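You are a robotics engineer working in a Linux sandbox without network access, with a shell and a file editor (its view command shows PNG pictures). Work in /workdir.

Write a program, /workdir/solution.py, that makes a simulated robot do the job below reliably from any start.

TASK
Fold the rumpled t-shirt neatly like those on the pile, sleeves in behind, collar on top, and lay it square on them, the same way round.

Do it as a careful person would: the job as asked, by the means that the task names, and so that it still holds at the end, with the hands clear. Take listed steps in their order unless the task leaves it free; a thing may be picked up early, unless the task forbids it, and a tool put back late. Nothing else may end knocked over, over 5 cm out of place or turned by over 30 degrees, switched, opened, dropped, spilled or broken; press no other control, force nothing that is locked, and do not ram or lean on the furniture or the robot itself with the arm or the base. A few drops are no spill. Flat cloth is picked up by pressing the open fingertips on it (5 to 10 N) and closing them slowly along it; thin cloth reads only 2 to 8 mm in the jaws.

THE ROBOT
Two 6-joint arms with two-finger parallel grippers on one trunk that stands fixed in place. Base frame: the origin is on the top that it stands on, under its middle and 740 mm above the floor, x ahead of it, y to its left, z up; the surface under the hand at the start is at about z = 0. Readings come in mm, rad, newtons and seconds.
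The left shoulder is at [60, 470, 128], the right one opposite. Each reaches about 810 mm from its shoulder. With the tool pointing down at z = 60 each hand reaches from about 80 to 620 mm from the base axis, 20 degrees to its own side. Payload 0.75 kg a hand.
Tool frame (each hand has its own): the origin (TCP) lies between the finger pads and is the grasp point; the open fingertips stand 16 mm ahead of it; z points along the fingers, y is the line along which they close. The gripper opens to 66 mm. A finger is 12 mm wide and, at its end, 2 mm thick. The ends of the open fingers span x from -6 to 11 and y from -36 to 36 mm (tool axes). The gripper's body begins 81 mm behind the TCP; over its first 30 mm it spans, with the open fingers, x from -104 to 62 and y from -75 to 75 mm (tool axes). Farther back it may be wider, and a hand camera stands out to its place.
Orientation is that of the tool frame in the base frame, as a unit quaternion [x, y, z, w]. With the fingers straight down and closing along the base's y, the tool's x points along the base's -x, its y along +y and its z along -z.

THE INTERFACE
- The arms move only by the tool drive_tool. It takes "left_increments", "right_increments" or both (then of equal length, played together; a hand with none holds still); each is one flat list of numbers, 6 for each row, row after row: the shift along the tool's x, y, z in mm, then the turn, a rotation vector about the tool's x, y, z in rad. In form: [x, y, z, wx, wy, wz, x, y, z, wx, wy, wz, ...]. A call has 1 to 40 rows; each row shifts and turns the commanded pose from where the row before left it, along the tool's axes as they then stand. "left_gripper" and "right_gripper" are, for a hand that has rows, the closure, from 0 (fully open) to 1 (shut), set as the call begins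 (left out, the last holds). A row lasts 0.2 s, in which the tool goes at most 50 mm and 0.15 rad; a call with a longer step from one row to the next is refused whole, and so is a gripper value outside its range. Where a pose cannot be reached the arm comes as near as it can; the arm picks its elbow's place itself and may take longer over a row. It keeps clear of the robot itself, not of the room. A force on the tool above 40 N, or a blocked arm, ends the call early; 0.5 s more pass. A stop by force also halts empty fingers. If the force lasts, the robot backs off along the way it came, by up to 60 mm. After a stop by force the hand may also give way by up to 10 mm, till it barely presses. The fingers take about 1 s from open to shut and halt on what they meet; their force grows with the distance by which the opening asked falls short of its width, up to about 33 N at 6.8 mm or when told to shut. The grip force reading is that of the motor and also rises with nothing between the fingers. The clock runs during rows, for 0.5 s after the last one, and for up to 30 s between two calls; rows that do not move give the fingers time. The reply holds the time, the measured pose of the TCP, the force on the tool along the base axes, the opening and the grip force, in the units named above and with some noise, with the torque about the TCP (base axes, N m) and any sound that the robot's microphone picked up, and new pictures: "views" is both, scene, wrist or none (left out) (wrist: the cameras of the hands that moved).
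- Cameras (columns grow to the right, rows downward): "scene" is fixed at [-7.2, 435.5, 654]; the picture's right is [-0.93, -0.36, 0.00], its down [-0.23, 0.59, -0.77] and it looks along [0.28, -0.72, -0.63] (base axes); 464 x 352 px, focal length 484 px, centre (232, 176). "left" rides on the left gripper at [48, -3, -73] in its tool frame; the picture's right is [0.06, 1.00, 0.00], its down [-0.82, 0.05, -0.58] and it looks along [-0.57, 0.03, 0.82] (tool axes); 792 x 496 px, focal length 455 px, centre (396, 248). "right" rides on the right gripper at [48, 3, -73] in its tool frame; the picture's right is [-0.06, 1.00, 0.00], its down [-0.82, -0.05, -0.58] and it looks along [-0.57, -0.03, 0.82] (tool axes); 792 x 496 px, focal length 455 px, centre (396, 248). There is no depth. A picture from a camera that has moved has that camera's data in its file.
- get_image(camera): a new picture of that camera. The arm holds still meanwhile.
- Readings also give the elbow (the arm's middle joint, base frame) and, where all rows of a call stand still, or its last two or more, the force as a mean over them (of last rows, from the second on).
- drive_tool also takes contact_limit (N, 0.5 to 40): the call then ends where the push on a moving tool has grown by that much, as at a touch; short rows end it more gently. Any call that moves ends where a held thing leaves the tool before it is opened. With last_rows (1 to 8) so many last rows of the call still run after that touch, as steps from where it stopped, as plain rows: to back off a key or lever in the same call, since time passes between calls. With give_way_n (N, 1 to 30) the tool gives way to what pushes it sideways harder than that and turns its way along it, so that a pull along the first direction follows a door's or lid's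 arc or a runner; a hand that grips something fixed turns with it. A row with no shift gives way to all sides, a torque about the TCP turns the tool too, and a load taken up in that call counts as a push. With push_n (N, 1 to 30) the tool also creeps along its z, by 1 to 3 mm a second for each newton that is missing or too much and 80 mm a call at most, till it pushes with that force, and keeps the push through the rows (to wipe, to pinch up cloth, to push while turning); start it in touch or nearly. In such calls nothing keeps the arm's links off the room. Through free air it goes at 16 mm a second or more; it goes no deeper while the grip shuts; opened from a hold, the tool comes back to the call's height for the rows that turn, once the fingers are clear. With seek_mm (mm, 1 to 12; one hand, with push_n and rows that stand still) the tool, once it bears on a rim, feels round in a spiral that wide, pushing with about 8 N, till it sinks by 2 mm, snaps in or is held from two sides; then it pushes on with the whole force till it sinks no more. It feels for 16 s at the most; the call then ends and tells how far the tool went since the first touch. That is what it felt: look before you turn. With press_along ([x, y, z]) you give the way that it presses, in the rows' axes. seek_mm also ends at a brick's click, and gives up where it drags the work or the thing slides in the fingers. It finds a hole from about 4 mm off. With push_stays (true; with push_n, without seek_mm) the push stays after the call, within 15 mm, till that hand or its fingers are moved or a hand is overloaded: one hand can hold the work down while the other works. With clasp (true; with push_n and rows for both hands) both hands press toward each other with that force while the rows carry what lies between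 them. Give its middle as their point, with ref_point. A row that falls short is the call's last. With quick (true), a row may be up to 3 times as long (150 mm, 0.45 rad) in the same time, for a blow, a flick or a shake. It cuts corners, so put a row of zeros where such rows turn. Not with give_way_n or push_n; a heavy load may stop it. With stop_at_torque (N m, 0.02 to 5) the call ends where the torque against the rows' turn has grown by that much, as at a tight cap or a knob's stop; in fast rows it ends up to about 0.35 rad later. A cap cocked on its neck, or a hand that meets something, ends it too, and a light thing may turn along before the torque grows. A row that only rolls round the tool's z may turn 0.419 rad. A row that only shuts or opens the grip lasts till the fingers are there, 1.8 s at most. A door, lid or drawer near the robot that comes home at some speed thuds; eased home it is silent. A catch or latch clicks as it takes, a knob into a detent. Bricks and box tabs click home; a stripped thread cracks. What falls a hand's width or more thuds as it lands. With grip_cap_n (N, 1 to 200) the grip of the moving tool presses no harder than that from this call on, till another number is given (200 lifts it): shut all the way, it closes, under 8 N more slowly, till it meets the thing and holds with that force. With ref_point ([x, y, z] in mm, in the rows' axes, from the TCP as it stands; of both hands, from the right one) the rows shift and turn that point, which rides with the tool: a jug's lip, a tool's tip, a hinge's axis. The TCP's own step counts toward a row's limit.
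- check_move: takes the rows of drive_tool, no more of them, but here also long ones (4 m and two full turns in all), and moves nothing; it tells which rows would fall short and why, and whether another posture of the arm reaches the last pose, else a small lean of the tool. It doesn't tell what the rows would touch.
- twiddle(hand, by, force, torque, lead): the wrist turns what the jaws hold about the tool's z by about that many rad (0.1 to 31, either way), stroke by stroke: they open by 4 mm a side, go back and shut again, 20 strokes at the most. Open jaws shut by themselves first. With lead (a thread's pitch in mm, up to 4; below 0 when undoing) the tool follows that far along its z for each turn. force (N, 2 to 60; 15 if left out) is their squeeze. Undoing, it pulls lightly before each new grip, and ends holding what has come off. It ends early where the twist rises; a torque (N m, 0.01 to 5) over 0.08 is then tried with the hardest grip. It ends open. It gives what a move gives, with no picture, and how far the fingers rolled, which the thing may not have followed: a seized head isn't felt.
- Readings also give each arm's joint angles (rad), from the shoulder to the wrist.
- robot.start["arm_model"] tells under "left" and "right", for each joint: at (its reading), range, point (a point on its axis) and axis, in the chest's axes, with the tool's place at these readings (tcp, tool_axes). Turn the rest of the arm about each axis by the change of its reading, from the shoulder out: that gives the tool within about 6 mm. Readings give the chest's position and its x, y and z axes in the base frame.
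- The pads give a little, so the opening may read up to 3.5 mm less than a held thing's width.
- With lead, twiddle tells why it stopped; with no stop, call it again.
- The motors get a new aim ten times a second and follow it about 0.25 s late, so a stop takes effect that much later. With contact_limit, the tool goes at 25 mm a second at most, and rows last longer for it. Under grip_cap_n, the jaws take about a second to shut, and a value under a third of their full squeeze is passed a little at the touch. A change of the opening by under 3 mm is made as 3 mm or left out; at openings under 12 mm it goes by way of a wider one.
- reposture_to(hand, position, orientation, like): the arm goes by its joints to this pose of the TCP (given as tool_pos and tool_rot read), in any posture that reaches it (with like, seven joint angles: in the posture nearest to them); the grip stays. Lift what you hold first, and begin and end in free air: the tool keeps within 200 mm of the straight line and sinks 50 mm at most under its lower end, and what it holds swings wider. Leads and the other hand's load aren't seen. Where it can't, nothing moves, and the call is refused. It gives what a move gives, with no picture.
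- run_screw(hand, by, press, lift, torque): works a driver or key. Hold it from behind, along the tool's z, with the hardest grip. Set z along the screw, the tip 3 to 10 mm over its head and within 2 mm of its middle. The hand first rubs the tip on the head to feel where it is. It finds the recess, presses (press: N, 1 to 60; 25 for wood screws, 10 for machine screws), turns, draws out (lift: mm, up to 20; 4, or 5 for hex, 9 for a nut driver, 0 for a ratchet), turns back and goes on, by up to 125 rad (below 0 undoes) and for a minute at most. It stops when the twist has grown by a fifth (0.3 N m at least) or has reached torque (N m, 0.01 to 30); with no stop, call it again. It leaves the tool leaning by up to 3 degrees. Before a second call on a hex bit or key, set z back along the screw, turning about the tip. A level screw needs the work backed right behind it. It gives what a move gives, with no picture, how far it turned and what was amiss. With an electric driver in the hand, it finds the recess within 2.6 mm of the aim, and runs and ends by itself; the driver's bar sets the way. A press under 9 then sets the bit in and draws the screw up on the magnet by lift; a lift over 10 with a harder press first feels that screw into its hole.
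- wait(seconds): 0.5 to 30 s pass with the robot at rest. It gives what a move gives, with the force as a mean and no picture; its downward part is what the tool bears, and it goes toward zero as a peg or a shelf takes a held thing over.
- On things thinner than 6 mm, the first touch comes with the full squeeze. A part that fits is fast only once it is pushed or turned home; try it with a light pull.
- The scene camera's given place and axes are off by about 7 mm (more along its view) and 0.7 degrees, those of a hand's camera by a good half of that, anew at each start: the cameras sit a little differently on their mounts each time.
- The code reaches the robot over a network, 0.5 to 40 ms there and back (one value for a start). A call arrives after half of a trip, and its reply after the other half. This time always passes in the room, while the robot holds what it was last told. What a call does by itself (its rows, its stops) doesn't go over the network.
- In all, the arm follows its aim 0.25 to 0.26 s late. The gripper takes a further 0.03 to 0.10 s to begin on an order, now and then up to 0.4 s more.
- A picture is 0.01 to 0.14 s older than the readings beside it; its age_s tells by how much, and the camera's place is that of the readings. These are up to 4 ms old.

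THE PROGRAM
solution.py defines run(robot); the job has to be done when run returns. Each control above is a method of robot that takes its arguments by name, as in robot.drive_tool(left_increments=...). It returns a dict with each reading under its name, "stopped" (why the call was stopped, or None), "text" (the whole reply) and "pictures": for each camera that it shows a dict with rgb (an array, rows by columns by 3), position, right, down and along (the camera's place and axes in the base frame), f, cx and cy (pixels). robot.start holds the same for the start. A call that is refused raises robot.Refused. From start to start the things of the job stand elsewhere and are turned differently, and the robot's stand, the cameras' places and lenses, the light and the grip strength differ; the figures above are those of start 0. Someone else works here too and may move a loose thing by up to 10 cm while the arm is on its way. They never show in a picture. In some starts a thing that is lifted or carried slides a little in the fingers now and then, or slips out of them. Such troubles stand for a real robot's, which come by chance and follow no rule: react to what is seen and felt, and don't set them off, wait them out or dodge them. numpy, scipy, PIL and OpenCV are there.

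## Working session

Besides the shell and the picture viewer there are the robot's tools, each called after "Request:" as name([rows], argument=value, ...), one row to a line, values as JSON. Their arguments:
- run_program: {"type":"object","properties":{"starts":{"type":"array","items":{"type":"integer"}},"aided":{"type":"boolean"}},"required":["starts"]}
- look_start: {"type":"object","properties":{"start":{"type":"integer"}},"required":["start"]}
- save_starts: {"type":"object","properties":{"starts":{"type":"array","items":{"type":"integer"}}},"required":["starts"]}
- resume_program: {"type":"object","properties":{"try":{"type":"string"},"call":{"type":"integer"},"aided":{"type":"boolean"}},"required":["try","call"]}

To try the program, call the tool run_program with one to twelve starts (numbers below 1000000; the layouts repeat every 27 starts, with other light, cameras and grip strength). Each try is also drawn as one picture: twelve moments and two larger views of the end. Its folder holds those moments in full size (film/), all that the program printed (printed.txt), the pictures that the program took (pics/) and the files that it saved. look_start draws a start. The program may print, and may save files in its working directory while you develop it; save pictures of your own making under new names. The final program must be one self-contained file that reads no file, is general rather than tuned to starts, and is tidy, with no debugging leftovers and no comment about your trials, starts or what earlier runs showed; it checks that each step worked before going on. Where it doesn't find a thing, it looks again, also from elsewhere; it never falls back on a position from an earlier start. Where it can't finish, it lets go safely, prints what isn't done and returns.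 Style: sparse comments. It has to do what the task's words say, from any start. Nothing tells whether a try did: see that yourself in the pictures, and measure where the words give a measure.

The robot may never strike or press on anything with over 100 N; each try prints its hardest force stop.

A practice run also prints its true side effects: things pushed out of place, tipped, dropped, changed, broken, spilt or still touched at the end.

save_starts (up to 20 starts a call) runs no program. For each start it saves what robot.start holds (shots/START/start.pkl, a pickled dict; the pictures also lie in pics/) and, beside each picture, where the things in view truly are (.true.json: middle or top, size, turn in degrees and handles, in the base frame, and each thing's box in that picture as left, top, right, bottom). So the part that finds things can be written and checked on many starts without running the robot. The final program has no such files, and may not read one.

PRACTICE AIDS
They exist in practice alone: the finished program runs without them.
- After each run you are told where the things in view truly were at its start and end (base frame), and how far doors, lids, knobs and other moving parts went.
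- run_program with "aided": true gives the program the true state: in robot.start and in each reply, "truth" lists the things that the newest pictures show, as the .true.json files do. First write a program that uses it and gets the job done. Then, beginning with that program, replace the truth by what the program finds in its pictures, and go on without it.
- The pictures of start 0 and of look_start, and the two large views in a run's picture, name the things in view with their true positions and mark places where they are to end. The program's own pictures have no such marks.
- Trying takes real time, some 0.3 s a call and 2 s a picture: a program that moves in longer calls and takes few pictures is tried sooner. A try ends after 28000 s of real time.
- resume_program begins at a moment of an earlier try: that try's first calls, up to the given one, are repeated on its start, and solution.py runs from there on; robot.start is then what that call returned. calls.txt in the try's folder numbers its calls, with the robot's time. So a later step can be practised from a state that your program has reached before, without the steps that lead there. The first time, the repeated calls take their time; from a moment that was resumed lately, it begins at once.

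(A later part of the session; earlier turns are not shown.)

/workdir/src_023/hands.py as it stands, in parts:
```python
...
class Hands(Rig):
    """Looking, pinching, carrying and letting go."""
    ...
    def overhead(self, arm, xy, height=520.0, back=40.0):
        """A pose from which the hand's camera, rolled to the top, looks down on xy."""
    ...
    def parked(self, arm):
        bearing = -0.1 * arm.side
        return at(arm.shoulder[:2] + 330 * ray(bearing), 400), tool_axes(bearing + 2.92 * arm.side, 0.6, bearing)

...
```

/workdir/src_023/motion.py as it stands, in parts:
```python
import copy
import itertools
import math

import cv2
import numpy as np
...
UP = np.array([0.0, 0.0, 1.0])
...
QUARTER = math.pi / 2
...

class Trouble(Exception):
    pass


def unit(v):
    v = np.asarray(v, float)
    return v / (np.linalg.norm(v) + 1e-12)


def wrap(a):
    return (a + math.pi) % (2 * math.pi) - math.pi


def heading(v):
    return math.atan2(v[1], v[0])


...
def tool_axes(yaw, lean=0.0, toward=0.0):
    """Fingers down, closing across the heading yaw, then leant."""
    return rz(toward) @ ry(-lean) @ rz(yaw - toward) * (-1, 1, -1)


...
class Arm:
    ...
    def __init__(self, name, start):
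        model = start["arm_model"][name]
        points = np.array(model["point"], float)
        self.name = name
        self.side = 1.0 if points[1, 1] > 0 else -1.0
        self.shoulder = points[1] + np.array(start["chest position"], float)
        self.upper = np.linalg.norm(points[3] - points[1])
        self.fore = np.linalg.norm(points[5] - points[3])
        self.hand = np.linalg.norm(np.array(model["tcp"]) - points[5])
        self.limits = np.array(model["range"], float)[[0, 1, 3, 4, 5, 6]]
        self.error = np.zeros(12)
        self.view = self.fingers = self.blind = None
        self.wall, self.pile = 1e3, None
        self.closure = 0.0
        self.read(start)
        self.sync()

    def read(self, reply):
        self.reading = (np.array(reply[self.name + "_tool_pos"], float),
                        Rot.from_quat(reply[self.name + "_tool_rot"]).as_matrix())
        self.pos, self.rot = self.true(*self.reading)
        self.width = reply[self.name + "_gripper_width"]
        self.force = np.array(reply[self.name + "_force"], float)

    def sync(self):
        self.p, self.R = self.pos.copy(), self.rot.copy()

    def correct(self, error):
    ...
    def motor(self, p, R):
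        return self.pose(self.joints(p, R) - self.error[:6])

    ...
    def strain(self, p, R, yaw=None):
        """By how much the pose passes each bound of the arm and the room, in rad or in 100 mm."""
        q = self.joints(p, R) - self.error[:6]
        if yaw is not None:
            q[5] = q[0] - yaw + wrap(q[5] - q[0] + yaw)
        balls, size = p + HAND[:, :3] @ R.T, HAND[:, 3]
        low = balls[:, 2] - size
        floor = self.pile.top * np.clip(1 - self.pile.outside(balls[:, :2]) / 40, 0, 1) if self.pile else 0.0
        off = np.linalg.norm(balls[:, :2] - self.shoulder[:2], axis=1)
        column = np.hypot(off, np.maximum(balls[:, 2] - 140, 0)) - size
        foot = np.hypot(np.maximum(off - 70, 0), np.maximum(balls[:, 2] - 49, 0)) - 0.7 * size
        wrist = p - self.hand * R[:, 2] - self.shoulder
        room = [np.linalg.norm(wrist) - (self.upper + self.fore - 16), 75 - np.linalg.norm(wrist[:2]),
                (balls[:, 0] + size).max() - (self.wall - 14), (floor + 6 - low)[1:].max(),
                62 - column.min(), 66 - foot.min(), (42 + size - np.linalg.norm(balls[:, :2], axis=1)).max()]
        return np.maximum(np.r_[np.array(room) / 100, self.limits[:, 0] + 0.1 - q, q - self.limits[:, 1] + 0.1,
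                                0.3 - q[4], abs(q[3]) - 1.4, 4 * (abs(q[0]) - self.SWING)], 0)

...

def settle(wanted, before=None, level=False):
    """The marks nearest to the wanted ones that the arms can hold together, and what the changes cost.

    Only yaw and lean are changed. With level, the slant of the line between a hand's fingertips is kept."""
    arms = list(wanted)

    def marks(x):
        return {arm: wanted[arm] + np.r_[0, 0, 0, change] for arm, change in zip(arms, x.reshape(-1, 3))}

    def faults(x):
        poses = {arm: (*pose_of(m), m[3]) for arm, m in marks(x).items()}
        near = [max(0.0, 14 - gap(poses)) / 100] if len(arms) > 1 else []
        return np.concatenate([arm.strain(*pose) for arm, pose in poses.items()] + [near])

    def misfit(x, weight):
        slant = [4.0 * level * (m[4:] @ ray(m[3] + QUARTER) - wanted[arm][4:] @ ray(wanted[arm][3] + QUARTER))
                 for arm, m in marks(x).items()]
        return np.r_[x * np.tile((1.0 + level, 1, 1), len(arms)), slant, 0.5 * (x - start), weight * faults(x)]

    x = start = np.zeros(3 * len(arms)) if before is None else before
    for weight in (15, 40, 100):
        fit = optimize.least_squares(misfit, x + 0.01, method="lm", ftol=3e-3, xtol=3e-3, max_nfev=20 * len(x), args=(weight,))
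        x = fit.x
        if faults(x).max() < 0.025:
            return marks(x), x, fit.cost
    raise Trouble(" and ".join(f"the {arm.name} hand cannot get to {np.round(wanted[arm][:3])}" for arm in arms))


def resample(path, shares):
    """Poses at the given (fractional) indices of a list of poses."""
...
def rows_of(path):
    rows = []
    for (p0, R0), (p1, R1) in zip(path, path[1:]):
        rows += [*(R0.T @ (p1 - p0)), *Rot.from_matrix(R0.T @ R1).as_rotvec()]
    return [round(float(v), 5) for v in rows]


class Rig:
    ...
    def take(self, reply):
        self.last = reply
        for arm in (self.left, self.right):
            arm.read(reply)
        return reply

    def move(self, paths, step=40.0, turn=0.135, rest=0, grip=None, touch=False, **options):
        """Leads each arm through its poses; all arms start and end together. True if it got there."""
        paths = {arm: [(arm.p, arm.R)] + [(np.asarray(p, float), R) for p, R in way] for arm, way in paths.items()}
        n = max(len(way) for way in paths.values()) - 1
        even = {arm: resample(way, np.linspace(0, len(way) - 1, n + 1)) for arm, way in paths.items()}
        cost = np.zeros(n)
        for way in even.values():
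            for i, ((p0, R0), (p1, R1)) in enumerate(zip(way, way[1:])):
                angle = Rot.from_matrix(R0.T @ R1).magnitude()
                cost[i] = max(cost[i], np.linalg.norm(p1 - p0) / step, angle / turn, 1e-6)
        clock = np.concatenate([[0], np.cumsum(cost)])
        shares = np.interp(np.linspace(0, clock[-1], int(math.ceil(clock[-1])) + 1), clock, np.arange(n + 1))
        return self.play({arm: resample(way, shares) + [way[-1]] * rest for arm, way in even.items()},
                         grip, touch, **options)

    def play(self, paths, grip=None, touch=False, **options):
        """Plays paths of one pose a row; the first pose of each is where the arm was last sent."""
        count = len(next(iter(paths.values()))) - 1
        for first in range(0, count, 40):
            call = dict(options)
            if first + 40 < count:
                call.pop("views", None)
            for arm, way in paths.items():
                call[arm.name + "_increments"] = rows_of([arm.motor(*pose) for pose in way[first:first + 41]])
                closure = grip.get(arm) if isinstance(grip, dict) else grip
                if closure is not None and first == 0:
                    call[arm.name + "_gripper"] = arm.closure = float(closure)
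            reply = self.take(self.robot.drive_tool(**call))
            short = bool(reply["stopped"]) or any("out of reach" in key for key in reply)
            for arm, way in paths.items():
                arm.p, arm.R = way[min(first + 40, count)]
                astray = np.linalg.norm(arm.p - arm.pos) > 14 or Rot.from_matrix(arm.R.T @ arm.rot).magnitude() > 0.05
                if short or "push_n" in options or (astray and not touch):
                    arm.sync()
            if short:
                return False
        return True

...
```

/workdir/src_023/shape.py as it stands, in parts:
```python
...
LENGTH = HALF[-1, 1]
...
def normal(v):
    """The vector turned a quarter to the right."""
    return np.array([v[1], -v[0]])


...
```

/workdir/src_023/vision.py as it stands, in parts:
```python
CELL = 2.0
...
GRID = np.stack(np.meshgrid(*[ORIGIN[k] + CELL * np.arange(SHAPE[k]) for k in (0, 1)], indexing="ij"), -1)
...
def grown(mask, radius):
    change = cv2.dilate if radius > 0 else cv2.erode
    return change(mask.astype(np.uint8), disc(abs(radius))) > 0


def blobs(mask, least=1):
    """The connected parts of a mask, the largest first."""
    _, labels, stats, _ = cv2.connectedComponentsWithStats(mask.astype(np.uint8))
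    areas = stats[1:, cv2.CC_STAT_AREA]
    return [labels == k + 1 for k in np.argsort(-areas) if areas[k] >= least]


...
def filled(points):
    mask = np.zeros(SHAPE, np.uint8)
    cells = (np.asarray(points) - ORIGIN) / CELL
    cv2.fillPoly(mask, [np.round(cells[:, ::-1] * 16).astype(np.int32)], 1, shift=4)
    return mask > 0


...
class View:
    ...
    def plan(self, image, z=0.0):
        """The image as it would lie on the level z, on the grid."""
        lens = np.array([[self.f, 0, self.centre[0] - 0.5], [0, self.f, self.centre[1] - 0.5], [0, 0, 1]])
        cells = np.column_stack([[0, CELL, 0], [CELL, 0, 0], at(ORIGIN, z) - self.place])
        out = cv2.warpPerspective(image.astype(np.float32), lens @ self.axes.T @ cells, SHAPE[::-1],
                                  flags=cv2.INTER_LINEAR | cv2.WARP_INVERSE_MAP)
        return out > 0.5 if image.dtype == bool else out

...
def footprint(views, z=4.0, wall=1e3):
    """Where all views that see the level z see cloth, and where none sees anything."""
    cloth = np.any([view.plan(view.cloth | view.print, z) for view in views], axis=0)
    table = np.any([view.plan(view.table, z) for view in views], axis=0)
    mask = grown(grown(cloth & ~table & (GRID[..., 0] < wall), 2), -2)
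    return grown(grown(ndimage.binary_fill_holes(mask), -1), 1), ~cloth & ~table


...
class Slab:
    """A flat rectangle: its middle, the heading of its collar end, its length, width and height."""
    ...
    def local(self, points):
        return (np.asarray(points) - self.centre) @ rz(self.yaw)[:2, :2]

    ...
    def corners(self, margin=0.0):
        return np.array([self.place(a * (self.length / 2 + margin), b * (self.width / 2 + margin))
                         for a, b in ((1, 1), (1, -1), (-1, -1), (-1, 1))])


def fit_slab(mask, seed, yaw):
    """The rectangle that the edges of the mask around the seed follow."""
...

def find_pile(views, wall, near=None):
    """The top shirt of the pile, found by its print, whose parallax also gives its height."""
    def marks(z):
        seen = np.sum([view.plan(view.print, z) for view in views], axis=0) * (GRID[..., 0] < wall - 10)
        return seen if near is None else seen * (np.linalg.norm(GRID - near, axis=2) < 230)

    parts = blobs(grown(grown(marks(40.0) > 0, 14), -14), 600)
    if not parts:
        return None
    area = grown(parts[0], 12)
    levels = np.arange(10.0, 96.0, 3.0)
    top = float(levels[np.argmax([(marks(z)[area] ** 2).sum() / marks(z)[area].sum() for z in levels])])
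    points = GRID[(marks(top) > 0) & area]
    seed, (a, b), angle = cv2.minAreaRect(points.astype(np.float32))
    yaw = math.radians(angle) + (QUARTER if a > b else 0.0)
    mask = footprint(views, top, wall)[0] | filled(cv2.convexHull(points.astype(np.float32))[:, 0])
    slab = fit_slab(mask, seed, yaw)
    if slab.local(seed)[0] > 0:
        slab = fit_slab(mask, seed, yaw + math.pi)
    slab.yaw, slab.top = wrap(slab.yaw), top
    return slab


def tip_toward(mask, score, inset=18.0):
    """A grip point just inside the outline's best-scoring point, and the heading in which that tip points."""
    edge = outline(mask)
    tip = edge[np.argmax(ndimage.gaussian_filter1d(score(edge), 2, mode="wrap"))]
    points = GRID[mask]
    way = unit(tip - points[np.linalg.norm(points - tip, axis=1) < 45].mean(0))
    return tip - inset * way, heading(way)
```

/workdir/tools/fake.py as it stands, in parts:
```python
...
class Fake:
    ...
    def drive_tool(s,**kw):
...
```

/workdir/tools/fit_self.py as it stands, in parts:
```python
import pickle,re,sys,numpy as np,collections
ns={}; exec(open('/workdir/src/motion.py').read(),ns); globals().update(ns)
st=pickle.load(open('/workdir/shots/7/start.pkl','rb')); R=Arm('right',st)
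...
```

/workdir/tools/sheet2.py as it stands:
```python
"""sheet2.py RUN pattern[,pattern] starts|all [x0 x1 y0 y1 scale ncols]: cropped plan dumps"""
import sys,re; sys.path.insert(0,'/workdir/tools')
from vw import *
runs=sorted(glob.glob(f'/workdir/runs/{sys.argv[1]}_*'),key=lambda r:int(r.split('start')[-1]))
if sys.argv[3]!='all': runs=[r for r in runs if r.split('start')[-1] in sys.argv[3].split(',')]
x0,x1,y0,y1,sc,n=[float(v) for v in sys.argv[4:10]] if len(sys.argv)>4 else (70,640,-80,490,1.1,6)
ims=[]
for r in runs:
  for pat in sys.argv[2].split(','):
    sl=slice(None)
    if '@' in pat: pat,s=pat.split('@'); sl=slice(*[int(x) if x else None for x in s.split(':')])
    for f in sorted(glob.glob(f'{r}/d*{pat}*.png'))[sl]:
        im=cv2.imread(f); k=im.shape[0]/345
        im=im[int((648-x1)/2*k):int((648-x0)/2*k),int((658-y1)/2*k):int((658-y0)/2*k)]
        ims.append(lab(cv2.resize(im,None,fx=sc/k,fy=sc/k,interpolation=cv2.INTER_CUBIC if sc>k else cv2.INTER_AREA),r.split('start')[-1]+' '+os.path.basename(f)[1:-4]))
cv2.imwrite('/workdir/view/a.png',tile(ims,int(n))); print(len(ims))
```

```bash
cd /workdir && cat > exp/sync4.py <<'E'
def run(robot):
    job = Hands(robot); L, R = job.left, job.right
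    def res(tag):
        print(job.last['t'], tag, *[f'| {a.name[0]} {np.round(a.pos).astype(int)} res {np.round(a.pos - a.p).astype(int)} {np.round(Rot.from_matrix(a.R.T @ a.rot).as_rotvec(), 3)}' for a in job.arms], job.last['stopped'], {k: v for k, v in job.last.items() if 'reach' in k})
    D = tool_axes(0.0)
    home = {L: (np.array([400., 350, 200]), D), R: (np.array([400., -350, 200]), D)}
    def go(goals, **o):
        return job.move({a: [(np.array(p, float), M)] for a, (p, M) in goals.items()}, touch=True, **o)
    def check(tag):
        go({a: (home[a][0] + 100 * UP, D) for a in job.arms}); go(home); res('   from above after ' + tag)
        go({a: (home[a][0] - 100 * UP, D) for a in job.arms}); go(home); res('   from below after ' + tag)
    def anchor():
        for a in job.arms:
            p, M = a.motor(a.p, a.R)
            job.take(robot.reposture_to(hand=a.name, position=p.round(1).tolist(), orientation=Rot.from_matrix(M).as_quat().round(5).tolist(), like=job.last[a.name + '_joint angles']))
            res('anchored ' + a.name)
    check('nothing')
    anchor(); check('anchor'); print(job.last['text'][-200:])
    for a in job.arms: a.sync()
    check('false sync')
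    job.move({a: [job.parked(a)] for a in job.arms}, touch=True); res('parked')
    anchor(); check('anchor at park')
    for a in job.arms: a.sync()
    job.move({L: [job.overhead(L, np.array([300., 200]))], R: [job.overhead(R, np.array([300., -100]))]}, touch=True); res('overhead')
    anchor(); check('anchor overhead')
E
./mk.sh src/motion.py src/vision.py src/shape.py src/hands.py exp/sync4.py; grep -c missed runs/02[23]*/log.txt | grep -v ':0'; grep -B1 missed runs/02[23]*/log.txt | cut -c1-150 | head -30
```

```text
runs/023_start19/log.txt:1
runs/023_start19/log.txt-[179]     truth [[363, 4, 28], [332, 20, 22], [390, 333, 18], [266, 316, 27]] neck [339.0, 413.0, 1.0] open 0.46 top 28.0 {'c
runs/023_start19/log.txt:[179] missed ['left']
```

Request:
run_program(starts=[1], aided=true)

```text
start 1: the program ran to its end; ended at 42 s after 28 calls; force stops 0; side effects: none; picture: runs/027_start1/film.png
truly, at the start (base frame, mm): orange t-shirt middle [255.0, 135.0, 26.0], its own corners (two of the hem, then the upper outer ends) [[274.0, 131.0, 1.0], [232.0, 183.0, 1.0], [205.0, 216.0, 5.0], [331.0, 72.0, 1.0]], the middle of its top edge [239.0, 249.0, 1.0], 24% lying open; folded orange t-shirt middle [188.0, -196.0, 31.0], turned -75.0 degrees; folded orange t-shirt middle [202.0, -195.0, 10.0], turned -78.0 degrees
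truly, at the end (base frame, mm): orange t-shirt middle [255.0, 135.0, 26.0], its own corners (two of the hem, then the upper outer ends) [[274.0, 131.0, 1.0], [232.0, 183.0, 1.0], [205.0, 216.0, 5.0], [331.0, 72.0, 1.0]], the middle of its top edge [239.0, 249.0, 1.0], 24% lying open; folded orange t-shirt middle [188.0, -196.0, 31.0], turned -75.0 degrees; folded orange t-shirt middle [202.0, -195.0, 10.0], turned -78.0 degrees
 [ -1   0 -11] [0.012 0.028 0.002] None {}
6.4 anchored right | l [399 350 189] res [ -1   0 -11] [-0.01   0.032 -0.   ] | r [ 399 -350  189] res [ -1   0 -11] [0.008 0.028 0.002] None {}
8.7    from above after anchor | l [401 350 190] res [  1   0 -10] [-0.01   0.026 -0.   ] | r [ 402 -351  193] res [ 2 -1 -7] [0.008 0.024 0.002] None {}
10.9    from below after anchor | l [400 351 184] res [  0   1 -16] [-0.014  0.038 -0.   ] | r [ 400 -352  183] res [  0  -2 -17] [0.014 0.04  0.002] None {}
ut the tool's z of: [3.316, -2.618]
right joints allow a turn about the tool's z of: [2.618, -3.316]
chest position: [-0.1, -0.1, 128.1]
chest axes: [[1.0, 0.0, 0.0], [0.0, 1.0, 0.0], [0.0, 0.0, 1.0]]
13.2    from above after false sync | l [401 350 207] res [1 0 7] [ 0.004 -0.004 -0.   ] | r [ 402 -346  207] res [2 4 7] [-0.002 -0.008  0.   ] None {}
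15.4    from below after false sync | l [398 350 199] res [-2  0 -1] [0.    0.004 0.002] | r [ 399 -348  199] res [-1  2 -1] [ 0.002  0.002 -0.   ] None {}
20.2 parked | l [384 438 401] res [-4  1  1] [-0.012  0.01  -0.002] | r [ 385 -438  404] res [-3 -1  4] [0.009 0.014 0.003] None {}
20.9 anchored left | l [388 438 396] res [-1  1 -4] [-0.008 -0.011 -0.   ] | r [ 385 -438  404] res [-4 -1  4] [0.007 0.013 0.005] None {}
21.7 anchored right | l [388 437 396] res [-1  0 -4] [-0.008 -0.011 -0.   ] | r [ 387 -438  402] res [-1  0  2] [0.005 0.005 0.001] None {}
27.6    from above after anchor at park | l [402 349 192] res [ 2 -1 -8] [-0.008  0.03  -0.002] | r [ 402 -349  191] res [ 2  1 -9] [0.008 0.032 0.004] None {}
29.8    from below after anchor at park | l [398 350 182] res [ -2   0 -18] [-0.012  0.042 -0.002] | r [ 399 -350  181] res [ -1   0 -19] [0.014 0.042 0.004] None {}
33.7 overhead | l [248 249 530] res [-12   4  10] [0.021 0.022 0.014] | r [ 233 -189  530] res [-13  -5  10] [-0.02   0.017 -0.024] None {}
34.5 anchored left | l [258 245 521] res [-2  0  1] [0.001 0.001 0.002] | r [ 233 -189  530] res [-13  -5  10] [-0.018  0.018 -0.023] None {}
35.3 anchored right | l [260 244 519] res [ 0 -1 -1] [-0.004 -0.003 -0.001] | r [ 245 -185  521] res [-1 -1  1] [-0.002 -0.002  0.002] None {}
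40.2    from above after anchor overhead | l [402 350 191] res [ 2  0 -9] [-0.004  0.03  -0.002] | r [ 402 -349  193] res [ 2  1 -7] [0.008 0.028 0.006] None {}
42.4    from below after anchor overhead | l [399 351 183] res [ -1   1 -17] [-0.012  0.042 -0.002] | r [ 399 -352  184] res [ -1  -2 -16] [0.014 0.042 0.006] None {}
```

```bash
cd /workdir && head -4 runs/027_start1/printed.txt
```

```text
2.7    from above after nothing | l [403 350 196] res [ 3  0 -4] [-0.004  0.018 -0.004] | r [ 403 -348  197] res [ 3  2 -3] [ 0.006  0.016 -0.   ] None {}
4.9    from below after nothing | l [399 350 187] res [ -1   0 -13] [-0.008  0.028  0.   ] | r [ 399 -350  187] res [ -1   0 -13] [0.012 0.028 0.002] None {}
5.7 anchored left | l [400 349 189] res [  0  -1 -11] [-0.008  0.028  0.   ] | r [ 399 -350  189] res [ -1   0 -11] [0.012 0.028 0.002] None {}
6.4 anchored right | l [399 350 189] res [ -1   0 -11] [-0.01   0.032 -0.   ] | r [ 399 -350  189] res [ -1   0 -11] [0.008 0.028 0.002] None {}
```

```bash
cd /workdir && grep -v truth runs/023_start19/log.txt | sed -n '/\] rows/,/\] look/p' | cut -c1-200 | head -24; python3 tools/sheet2.py 023 half,strip,turned 19 70 640 -120 490 2 3; cat tools/fake.py
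```

```text
[164] rows [164, 168, 166, 166, 164, 164, 162, 160, 158, 158, 156, 158, 158, 156]
[164] strip 429.69 163.28 1.6 [330.2333608  216.65223935]
[170]   #61 n22 L[336, 399, 84] w36.0 Fz4.6 R[338, 19, 110] w36.0 Fz-4.1  
[171]   #62 n3 L[337, 400, 23] w36.0 Fz4.7 R[342, 18, 32] w36.0 Fz3.2  
[172]   #63 n5 L[338, 400, 20] w36.0 Fz11.7 R[344, 19, 20] w35.8 Fz8.9  
[173]   #64 n2 L[337, 400, 20] w36.0 Fz11.9 R[344, 18, 19] w35.8 Fz10.3  
[179]   #65 n2 L[338, 399, 18] w0.0 Fz11.2 R[343, 20, 20] w7.2 Fz9.9  
[179] missed ['left']
[180]   #66 n1 L[328, 401, 40] w0.0 Fz-5.7  
[181]   #67 n1 L[328, 402, 42] w36.0 Fz-6.2  
[182]   #68 n1 L[342, 392, 38] w36.0 Fz4.2  
[183]   #69 n5 L[344, 391, 26] w36.0 Fz4.6  
[184]   #70 n2 L[344, 391, 22] w36.0 Fz5.6  
[185]   #71 n3 L[345, 391, 21] w36.0 Fz10.1  
[191]   #72 n2 L[345, 389, 21] w0.0 Fz10.1  
[194]   #73 n1 L[345, 391, 20] w27.6 Fz8.3 R[344, 20, 20] w28.1 Fz1.4  
[195]   #74 n3 L[339, 393, 122] w28.1 Fz-5.5 R[341, 16, 100] w28.3 Fz-4.3  
[195] look 3.01 [194. 114. 582.] [238. -77. 577.] ['RRRRB', 'BBBBB', 'BBBBB', 'BBBBB', 'BBLL ']
[200] rows [163, 167, 168, 168, 168, 166, 163, 160, 157, 157, 157, 158, 159, 160]
[200] strip 422.19 163.18 1.67 [331.87717847 215.75013535]
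[200] ENDED Traceback (most recent call last):
  File "solution.py", line 1237, in run
    try: job.run()
         ~~~~~~~^^
3
"""Kinematic stand-in for the robot: checks row limits and joint ranges; pictures are canned."""
import pickle,sys,numpy as np
from scipy.spatial.transform import Rotation as Rot
class Fake:
    class Refused(Exception): pass
    def __init__(s,ns,start=7):
        s.start=pickle.load(open(f'/workdir/shots/{start}/start.pkl','rb')); s.ns=ns
        s.arms={h:ns['Arm'](h,s.start) for h in('left','right')}; s.t=0; s.w={'left':66,'right':66}; s.bad=0; s.mingap=999
    def drive_tool(s,**kw):
        k=3 if kw.get('quick') else 1; r=dict(s.start); r['pictures']={}
        rows={h:np.array(kw.get(h+'_increments',[])).reshape(-1,6) for h in s.arms}; n=max(len(x) for x in rows.values()); assert 0<n<=40
        for i in range(n):
            for h,a in s.arms.items():
                if not len(rows[h]): continue
                row=rows[h][i]; assert np.linalg.norm(row[:3])<=50*k and np.linalg.norm(row[3:])<=.15*k,(h,row)
                q0=a.joints(a.p,a.R); a.p=a.p+a.R@row[:3]; a.R=a.R@Rot.from_rotvec(row[3:]).as_matrix(); q=a.joints(a.p,a.R); st=a.strain(a.p,a.R)
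                if st.max()>.09 or np.abs(q-q0).max()>.65 or a.p[2]<5:
                    s.bad+=1; print('BAD',round(s.t),h,a.p.round(),q.round(2),(q-q0).round(2),np.argmax(st),st.max().round(2))
            g=s.ns['gap']({a:(a.p,a.R) for a in s.arms.values()}); s.mingap=min(s.mingap,g)
            if g<3: s.bad+=1; print('GAP',round(s.t),round(g))
        for h,a in s.arms.items():
            if h+'_gripper' in kw: s.w[h]=max(5,66*(1-kw[h+'_gripper']))
            r[h+'_tool_pos']=a.p.tolist(); r[h+'_tool_rot']=Rot.from_matrix(a.R).as_quat().tolist(); r[h+'_gripper_width']=s.w[h]
            r['pictures'][h]=dict(s.start['pictures'][h])
        s.t+=n*.2+.5; r['t']=round(s.t,1); r['stopped']=None
        return r
```

View /workdir/view/a.png

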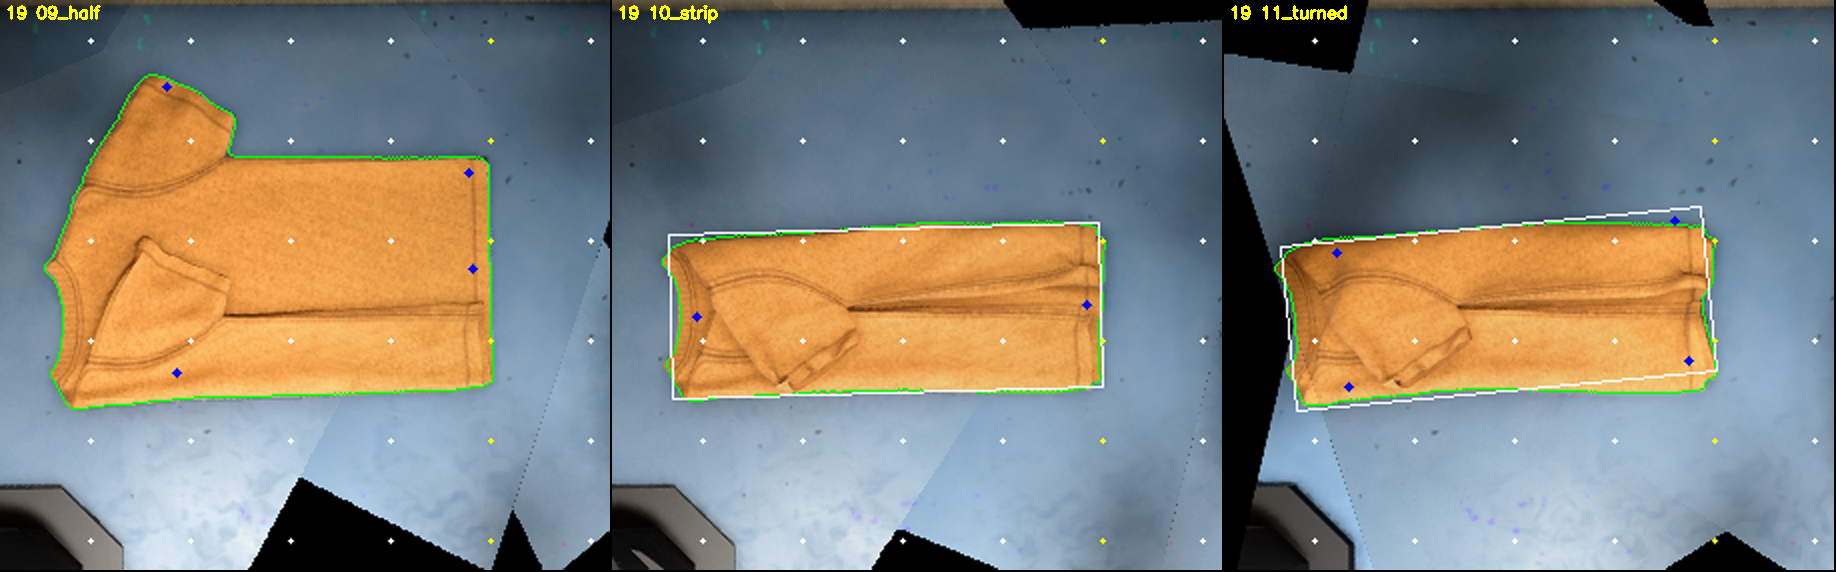

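```bash
cd /workdir && grep -h "flap" runs/02[23]*/log.txt | awk '{printf "%s %s c%s; ", $3,$4,$6} /right/{print ""}' | paste - - - ; python3 - <<'E'
import re
p='/workdir/src/motion.py'; s=open(p).read()
s=s.replace("import math\n","import math\nimport re\n")
s=s.replace("""        self.p, self.R = self.pos.copy(), self.rot.copy()
""","""        self.p, self.R, self.adrift = self.pos.copy(), self.rot.copy(), True
""")
s=s.replace("66 - foot.min()","74 - foot.min()")
s=s.replace("def settle(wanted, before=None, level=False):","def settle(wanted, before=None, level=False, strict=True):")
s=s.replace("""        if faults(x).max() < 0.025:
            return marks(x), x, fit.cost
""","""        if faults(x).max() < 0.025 or not strict:
            return marks(x), x, fit.cost
""")
s=s.replace("rest=0, grip=None, touch=False, **options):","rest=0, **options):")
s=s.replace("""        return self.play({arm: resample(way, shares) + [way[-1]] * rest for arm, way in even.items()},
                         grip, touch, **options)
""","""        return self.play({arm: resample(way, shares) + [way[-1]] * rest for arm, way in even.items()}, **options)
""")
i=s.index("    def play(self")
s=s[:i]+'''    def play(self, paths, grip=None, **options):
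        """Plays paths of one pose a row; the first pose of each is where the arm was last sent."""
        count = len(next(iter(paths.values()))) - 1
        for first in range(0, count, 40):
            call = dict(options)
            for arm, way in paths.items():
                call[arm.name + "_increments"] = rows_of([arm.motor(*pose) for pose in way[first:first + 41]])
                if grip is not None:
                    call[arm.name + "_gripper"] = grip
            reply = self.take(self.robot.drive_tool(**call))
            short = {key.split()[0]: int(re.search(r"\\d+", str(text))[0])
                     for key, text in reply.items() if "out of reach" in key}
            for arm, way in paths.items():
                arm.p, arm.R = way[min(first + min(short.values(), default=40), count)]
                if reply["stopped"] or arm.name in short or (short and np.linalg.norm(arm.p - arm.pos) > 25):
                    arm.sync()
                elif "push_n" in options:
                    # A push leaves the command a little beyond what the fingers touch.
                    arm.p = arm.p + ((arm.pos - arm.p) @ arm.R[:, 2] + 5) * arm.R[:, 2]
            if short or reply["stopped"]:
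                return False
        return True

    def hold(self, arms, rows=1, **options):
        return self.play({arm: [(arm.p, arm.R)] * (rows + 1) for arm in arms}, **options)

    def anchor(self, arm):
        """Gives the arm its pose outright, since a stop leaves its command in doubt."""
        p, R = arm.motor(arm.p, arm.R)
        with contextlib.suppress(self.robot.Refused):
            self.take(self.robot.reposture_to(hand=arm.name, position=p.round(1).tolist(),
                                              orientation=Rot.from_matrix(R).as_quat().round(5).tolist(),
                                              like=list(self.last[arm.name + "_joint angles"])))
            arm.adrift = False
'''
s=s.replace("import copy\n","import contextlib\nimport copy\n").replace("        self.closure = 0.0\n","")
s=s.replace('''class Trouble(Exception):
    pass
''','''class Trouble(Exception):
    pass


def expect(condition, trouble):
    if not condition:
        raise Trouble(trouble)
''')
open(p,'w').write(s)

p='/workdir/src/vision.py'; s=open(p).read()
i=s.index("def find_pile("); j=s.index("def tip_toward(")
s=s[:i]+'''def find_print(views, wall, near=None):
    """The print nearest to a place, or else the largest, as a slab; its parallax gives its height."""
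    def marks(z):
        return np.sum([view.plan(view.print, z) for view in views], axis=0) * (GRID[..., 0] < wall - 10)

    parts = blobs(grown(grown(marks(45.0) > 0, 14), -14), 600)
    if near is not None:
        parts = sorted(parts, key=lambda part: np.linalg.norm(GRID[part].mean(0) - near))
    if not parts:
        return None
    area = grown(parts[0], 12)
    levels = np.arange(10.0, 126.0, 3.0)
    top = float(max(levels, key=lambda z: (marks(z)[area] ** 2).sum() / (marks(z)[area].sum() + 1)))
    middle, (a, b), angle = cv2.minAreaRect(GRID[(marks(top) > 0) & area].astype(np.float32))
    return Slab(middle, math.radians(angle) + (QUARTER if a > b else 0.0), min(a, b), max(a, b), top)


def find_pile(views, wall, near=None):
    """The top shirt of the pile; its print lies nearer to the fold than to the collar."""
    patch = find_print(views, wall, near)
    if patch is None:
        return None
    mask = footprint(views, patch.top, wall) | filled(patch.corners())
    slab = fit_slab(mask, patch.centre, patch.yaw)
    if slab.local(patch.centre)[0] > 0:
        slab = fit_slab(mask, patch.centre, patch.yaw + math.pi)
    slab.yaw, slab.top = wrap(slab.yaw), patch.top
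    return slab if 0.45 < slab.length / LENGTH < 0.6 and 0.7 < slab.width / slab.length < 0.95 else None


'''+s[j:]
s=s.replace('''    """Where all views that see the level z see cloth, and where none sees anything."""''','''    """Where some view sees cloth on the level z, and none the table."""''')
s=s.replace("    return grown(grown(ndimage.binary_fill_holes(mask), -1), 1), ~cloth & ~table","    return grown(grown(ndimage.binary_fill_holes(mask), -1), 1)")
open(p,'w').write(s)

p='/workdir/src/shape.py'; s=open(p).read()
s+='''

def find_strip(mask, axis):
    """The rectangle of a shirt whose sides are folded in, and its widths from the far end to the collar."""
    points = GRID[mask]
    for _ in range(4):
        along, across = points @ axis, points @ normal(axis)
        rows = np.array([(a, row.min(), row.max()) for a in np.linspace(along.min() + 30, along.max() - 55, 14)
                         for row in [across[np.abs(along - a) < 5]]])
        turned, axis = axis, unit(axis + np.polyfit(rows[:, 0], rows[:, 1:].mean(1), 1)[0] * normal(axis))
    middle, widths = np.median(rows[:, 1:].mean(1)), rows[:, 2] - rows[:, 1] + CELL
    width = float(np.median(widths))
    start = np.median([along[np.abs(across - middle - c) < 5].min() for c in np.linspace(-0.3, 0.3, 7) * width])
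    end = np.percentile(along, 99.8)
    return Slab(turned * (start + end) / 2 + normal(turned) * middle, heading(turned), end - start, width), widths
'''
open(p,'w').write(s)
E
cat tools/t_pile.py
```

```text
left 134.07 c10.4; right 52.97 c10.4; 	left 85.16 c1.54; right 78.08 c1.54; 	left 148.1 c2.75; right 59.07 c2.75; 
left 135.88 c2.17; right 44.82 c2.17; 	left 143.04 c2.49; right 60.54 c2.49; 	left 101.3 c3.88; right 115.28 c3.88; 
left 149.36 c4.1; right 40.76 c4.1; 	left 134.27 c1.85; right 61.94 c1.85; 	left 146.63 c1.09; right 59.46 c1.09; 
left 142.33 c5.17; right 59.56 c5.17; 	left 146.72 c3.5; right 60.54 c3.5; 	left 127.66 c3.22; right 38.09 c3.22; 
left 148.19 c2.8; right 52.63 c2.8; 	left 100.42 c2.22; right 57.83 c2.22; 	left 149.8 c3.78; right 53.67 c3.78; 
left 146.64 c4.59; right 49.5 c4.59; 	left 135.83 c3.54; right 54.78 c3.54; 	left 159.17 c2.82; right 64.05 c2.82; 
left 144.71 c2.56; right 54.76 c2.56; 	left 147.0 c1.86; right 60.81 c1.86; 	left 139.55 c3.9; right 38.12 c3.9; 
import pickle,time,os,json
exec(''.join(open(f'/workdir/src/{n}.py').read() for n in ('motion','vision','debug')))
np.set_printoptions(precision=1,suppress=True,linewidth=200)
os.chdir('/workdir/view'); os.system('rm -f d*_*.png')
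for s in range(12):
    st,log=pickle.load(open(f'/workdir/runs/007_start{s}/log.pkl','rb'))
    arms={h:Arm(h,st) for h in('left','right')}; t=time.time()
    views=[View(st['pictures']['scene'])]
    for k in (0,1,2,5,7,15,16,17,20,22):
        h,r,p=log[k]; arms[h].read(r); views.append(View(p,arms[h]))
    for a in arms.values(): a.fingers=find_fingers([v for v in views if v.arm is a])
    for v in views: v.sort()
    n=calibrate(views,list(arms.values()))
    wall=find_wall(views); t=time.time()
    pile=find_pile(views,wall); tr=[t for l in log for t in l[1]['truth'] if 'size' in t and t['centre'][2]>25][0]
    print(s,round(time.time()-t,1),wall,pile.local(tr['centre'][:2]),round(np.degrees(pile.yaw)-90-tr['yaw'],1),round(pile.length),round(pile.width),pile.top)
    m,u=footprint(views,4,wall-10); m=blobs(grown(grown(m&~filled(pile.corners(12)),-3),3))[0]
    c=GRID[m].mean(0); p,a=tip_toward(m,lambda e:np.linalg.norm(e-c,axis=1))
    dump(str(s),views,m,[p],[pile.corners()],z=pile.top)
```

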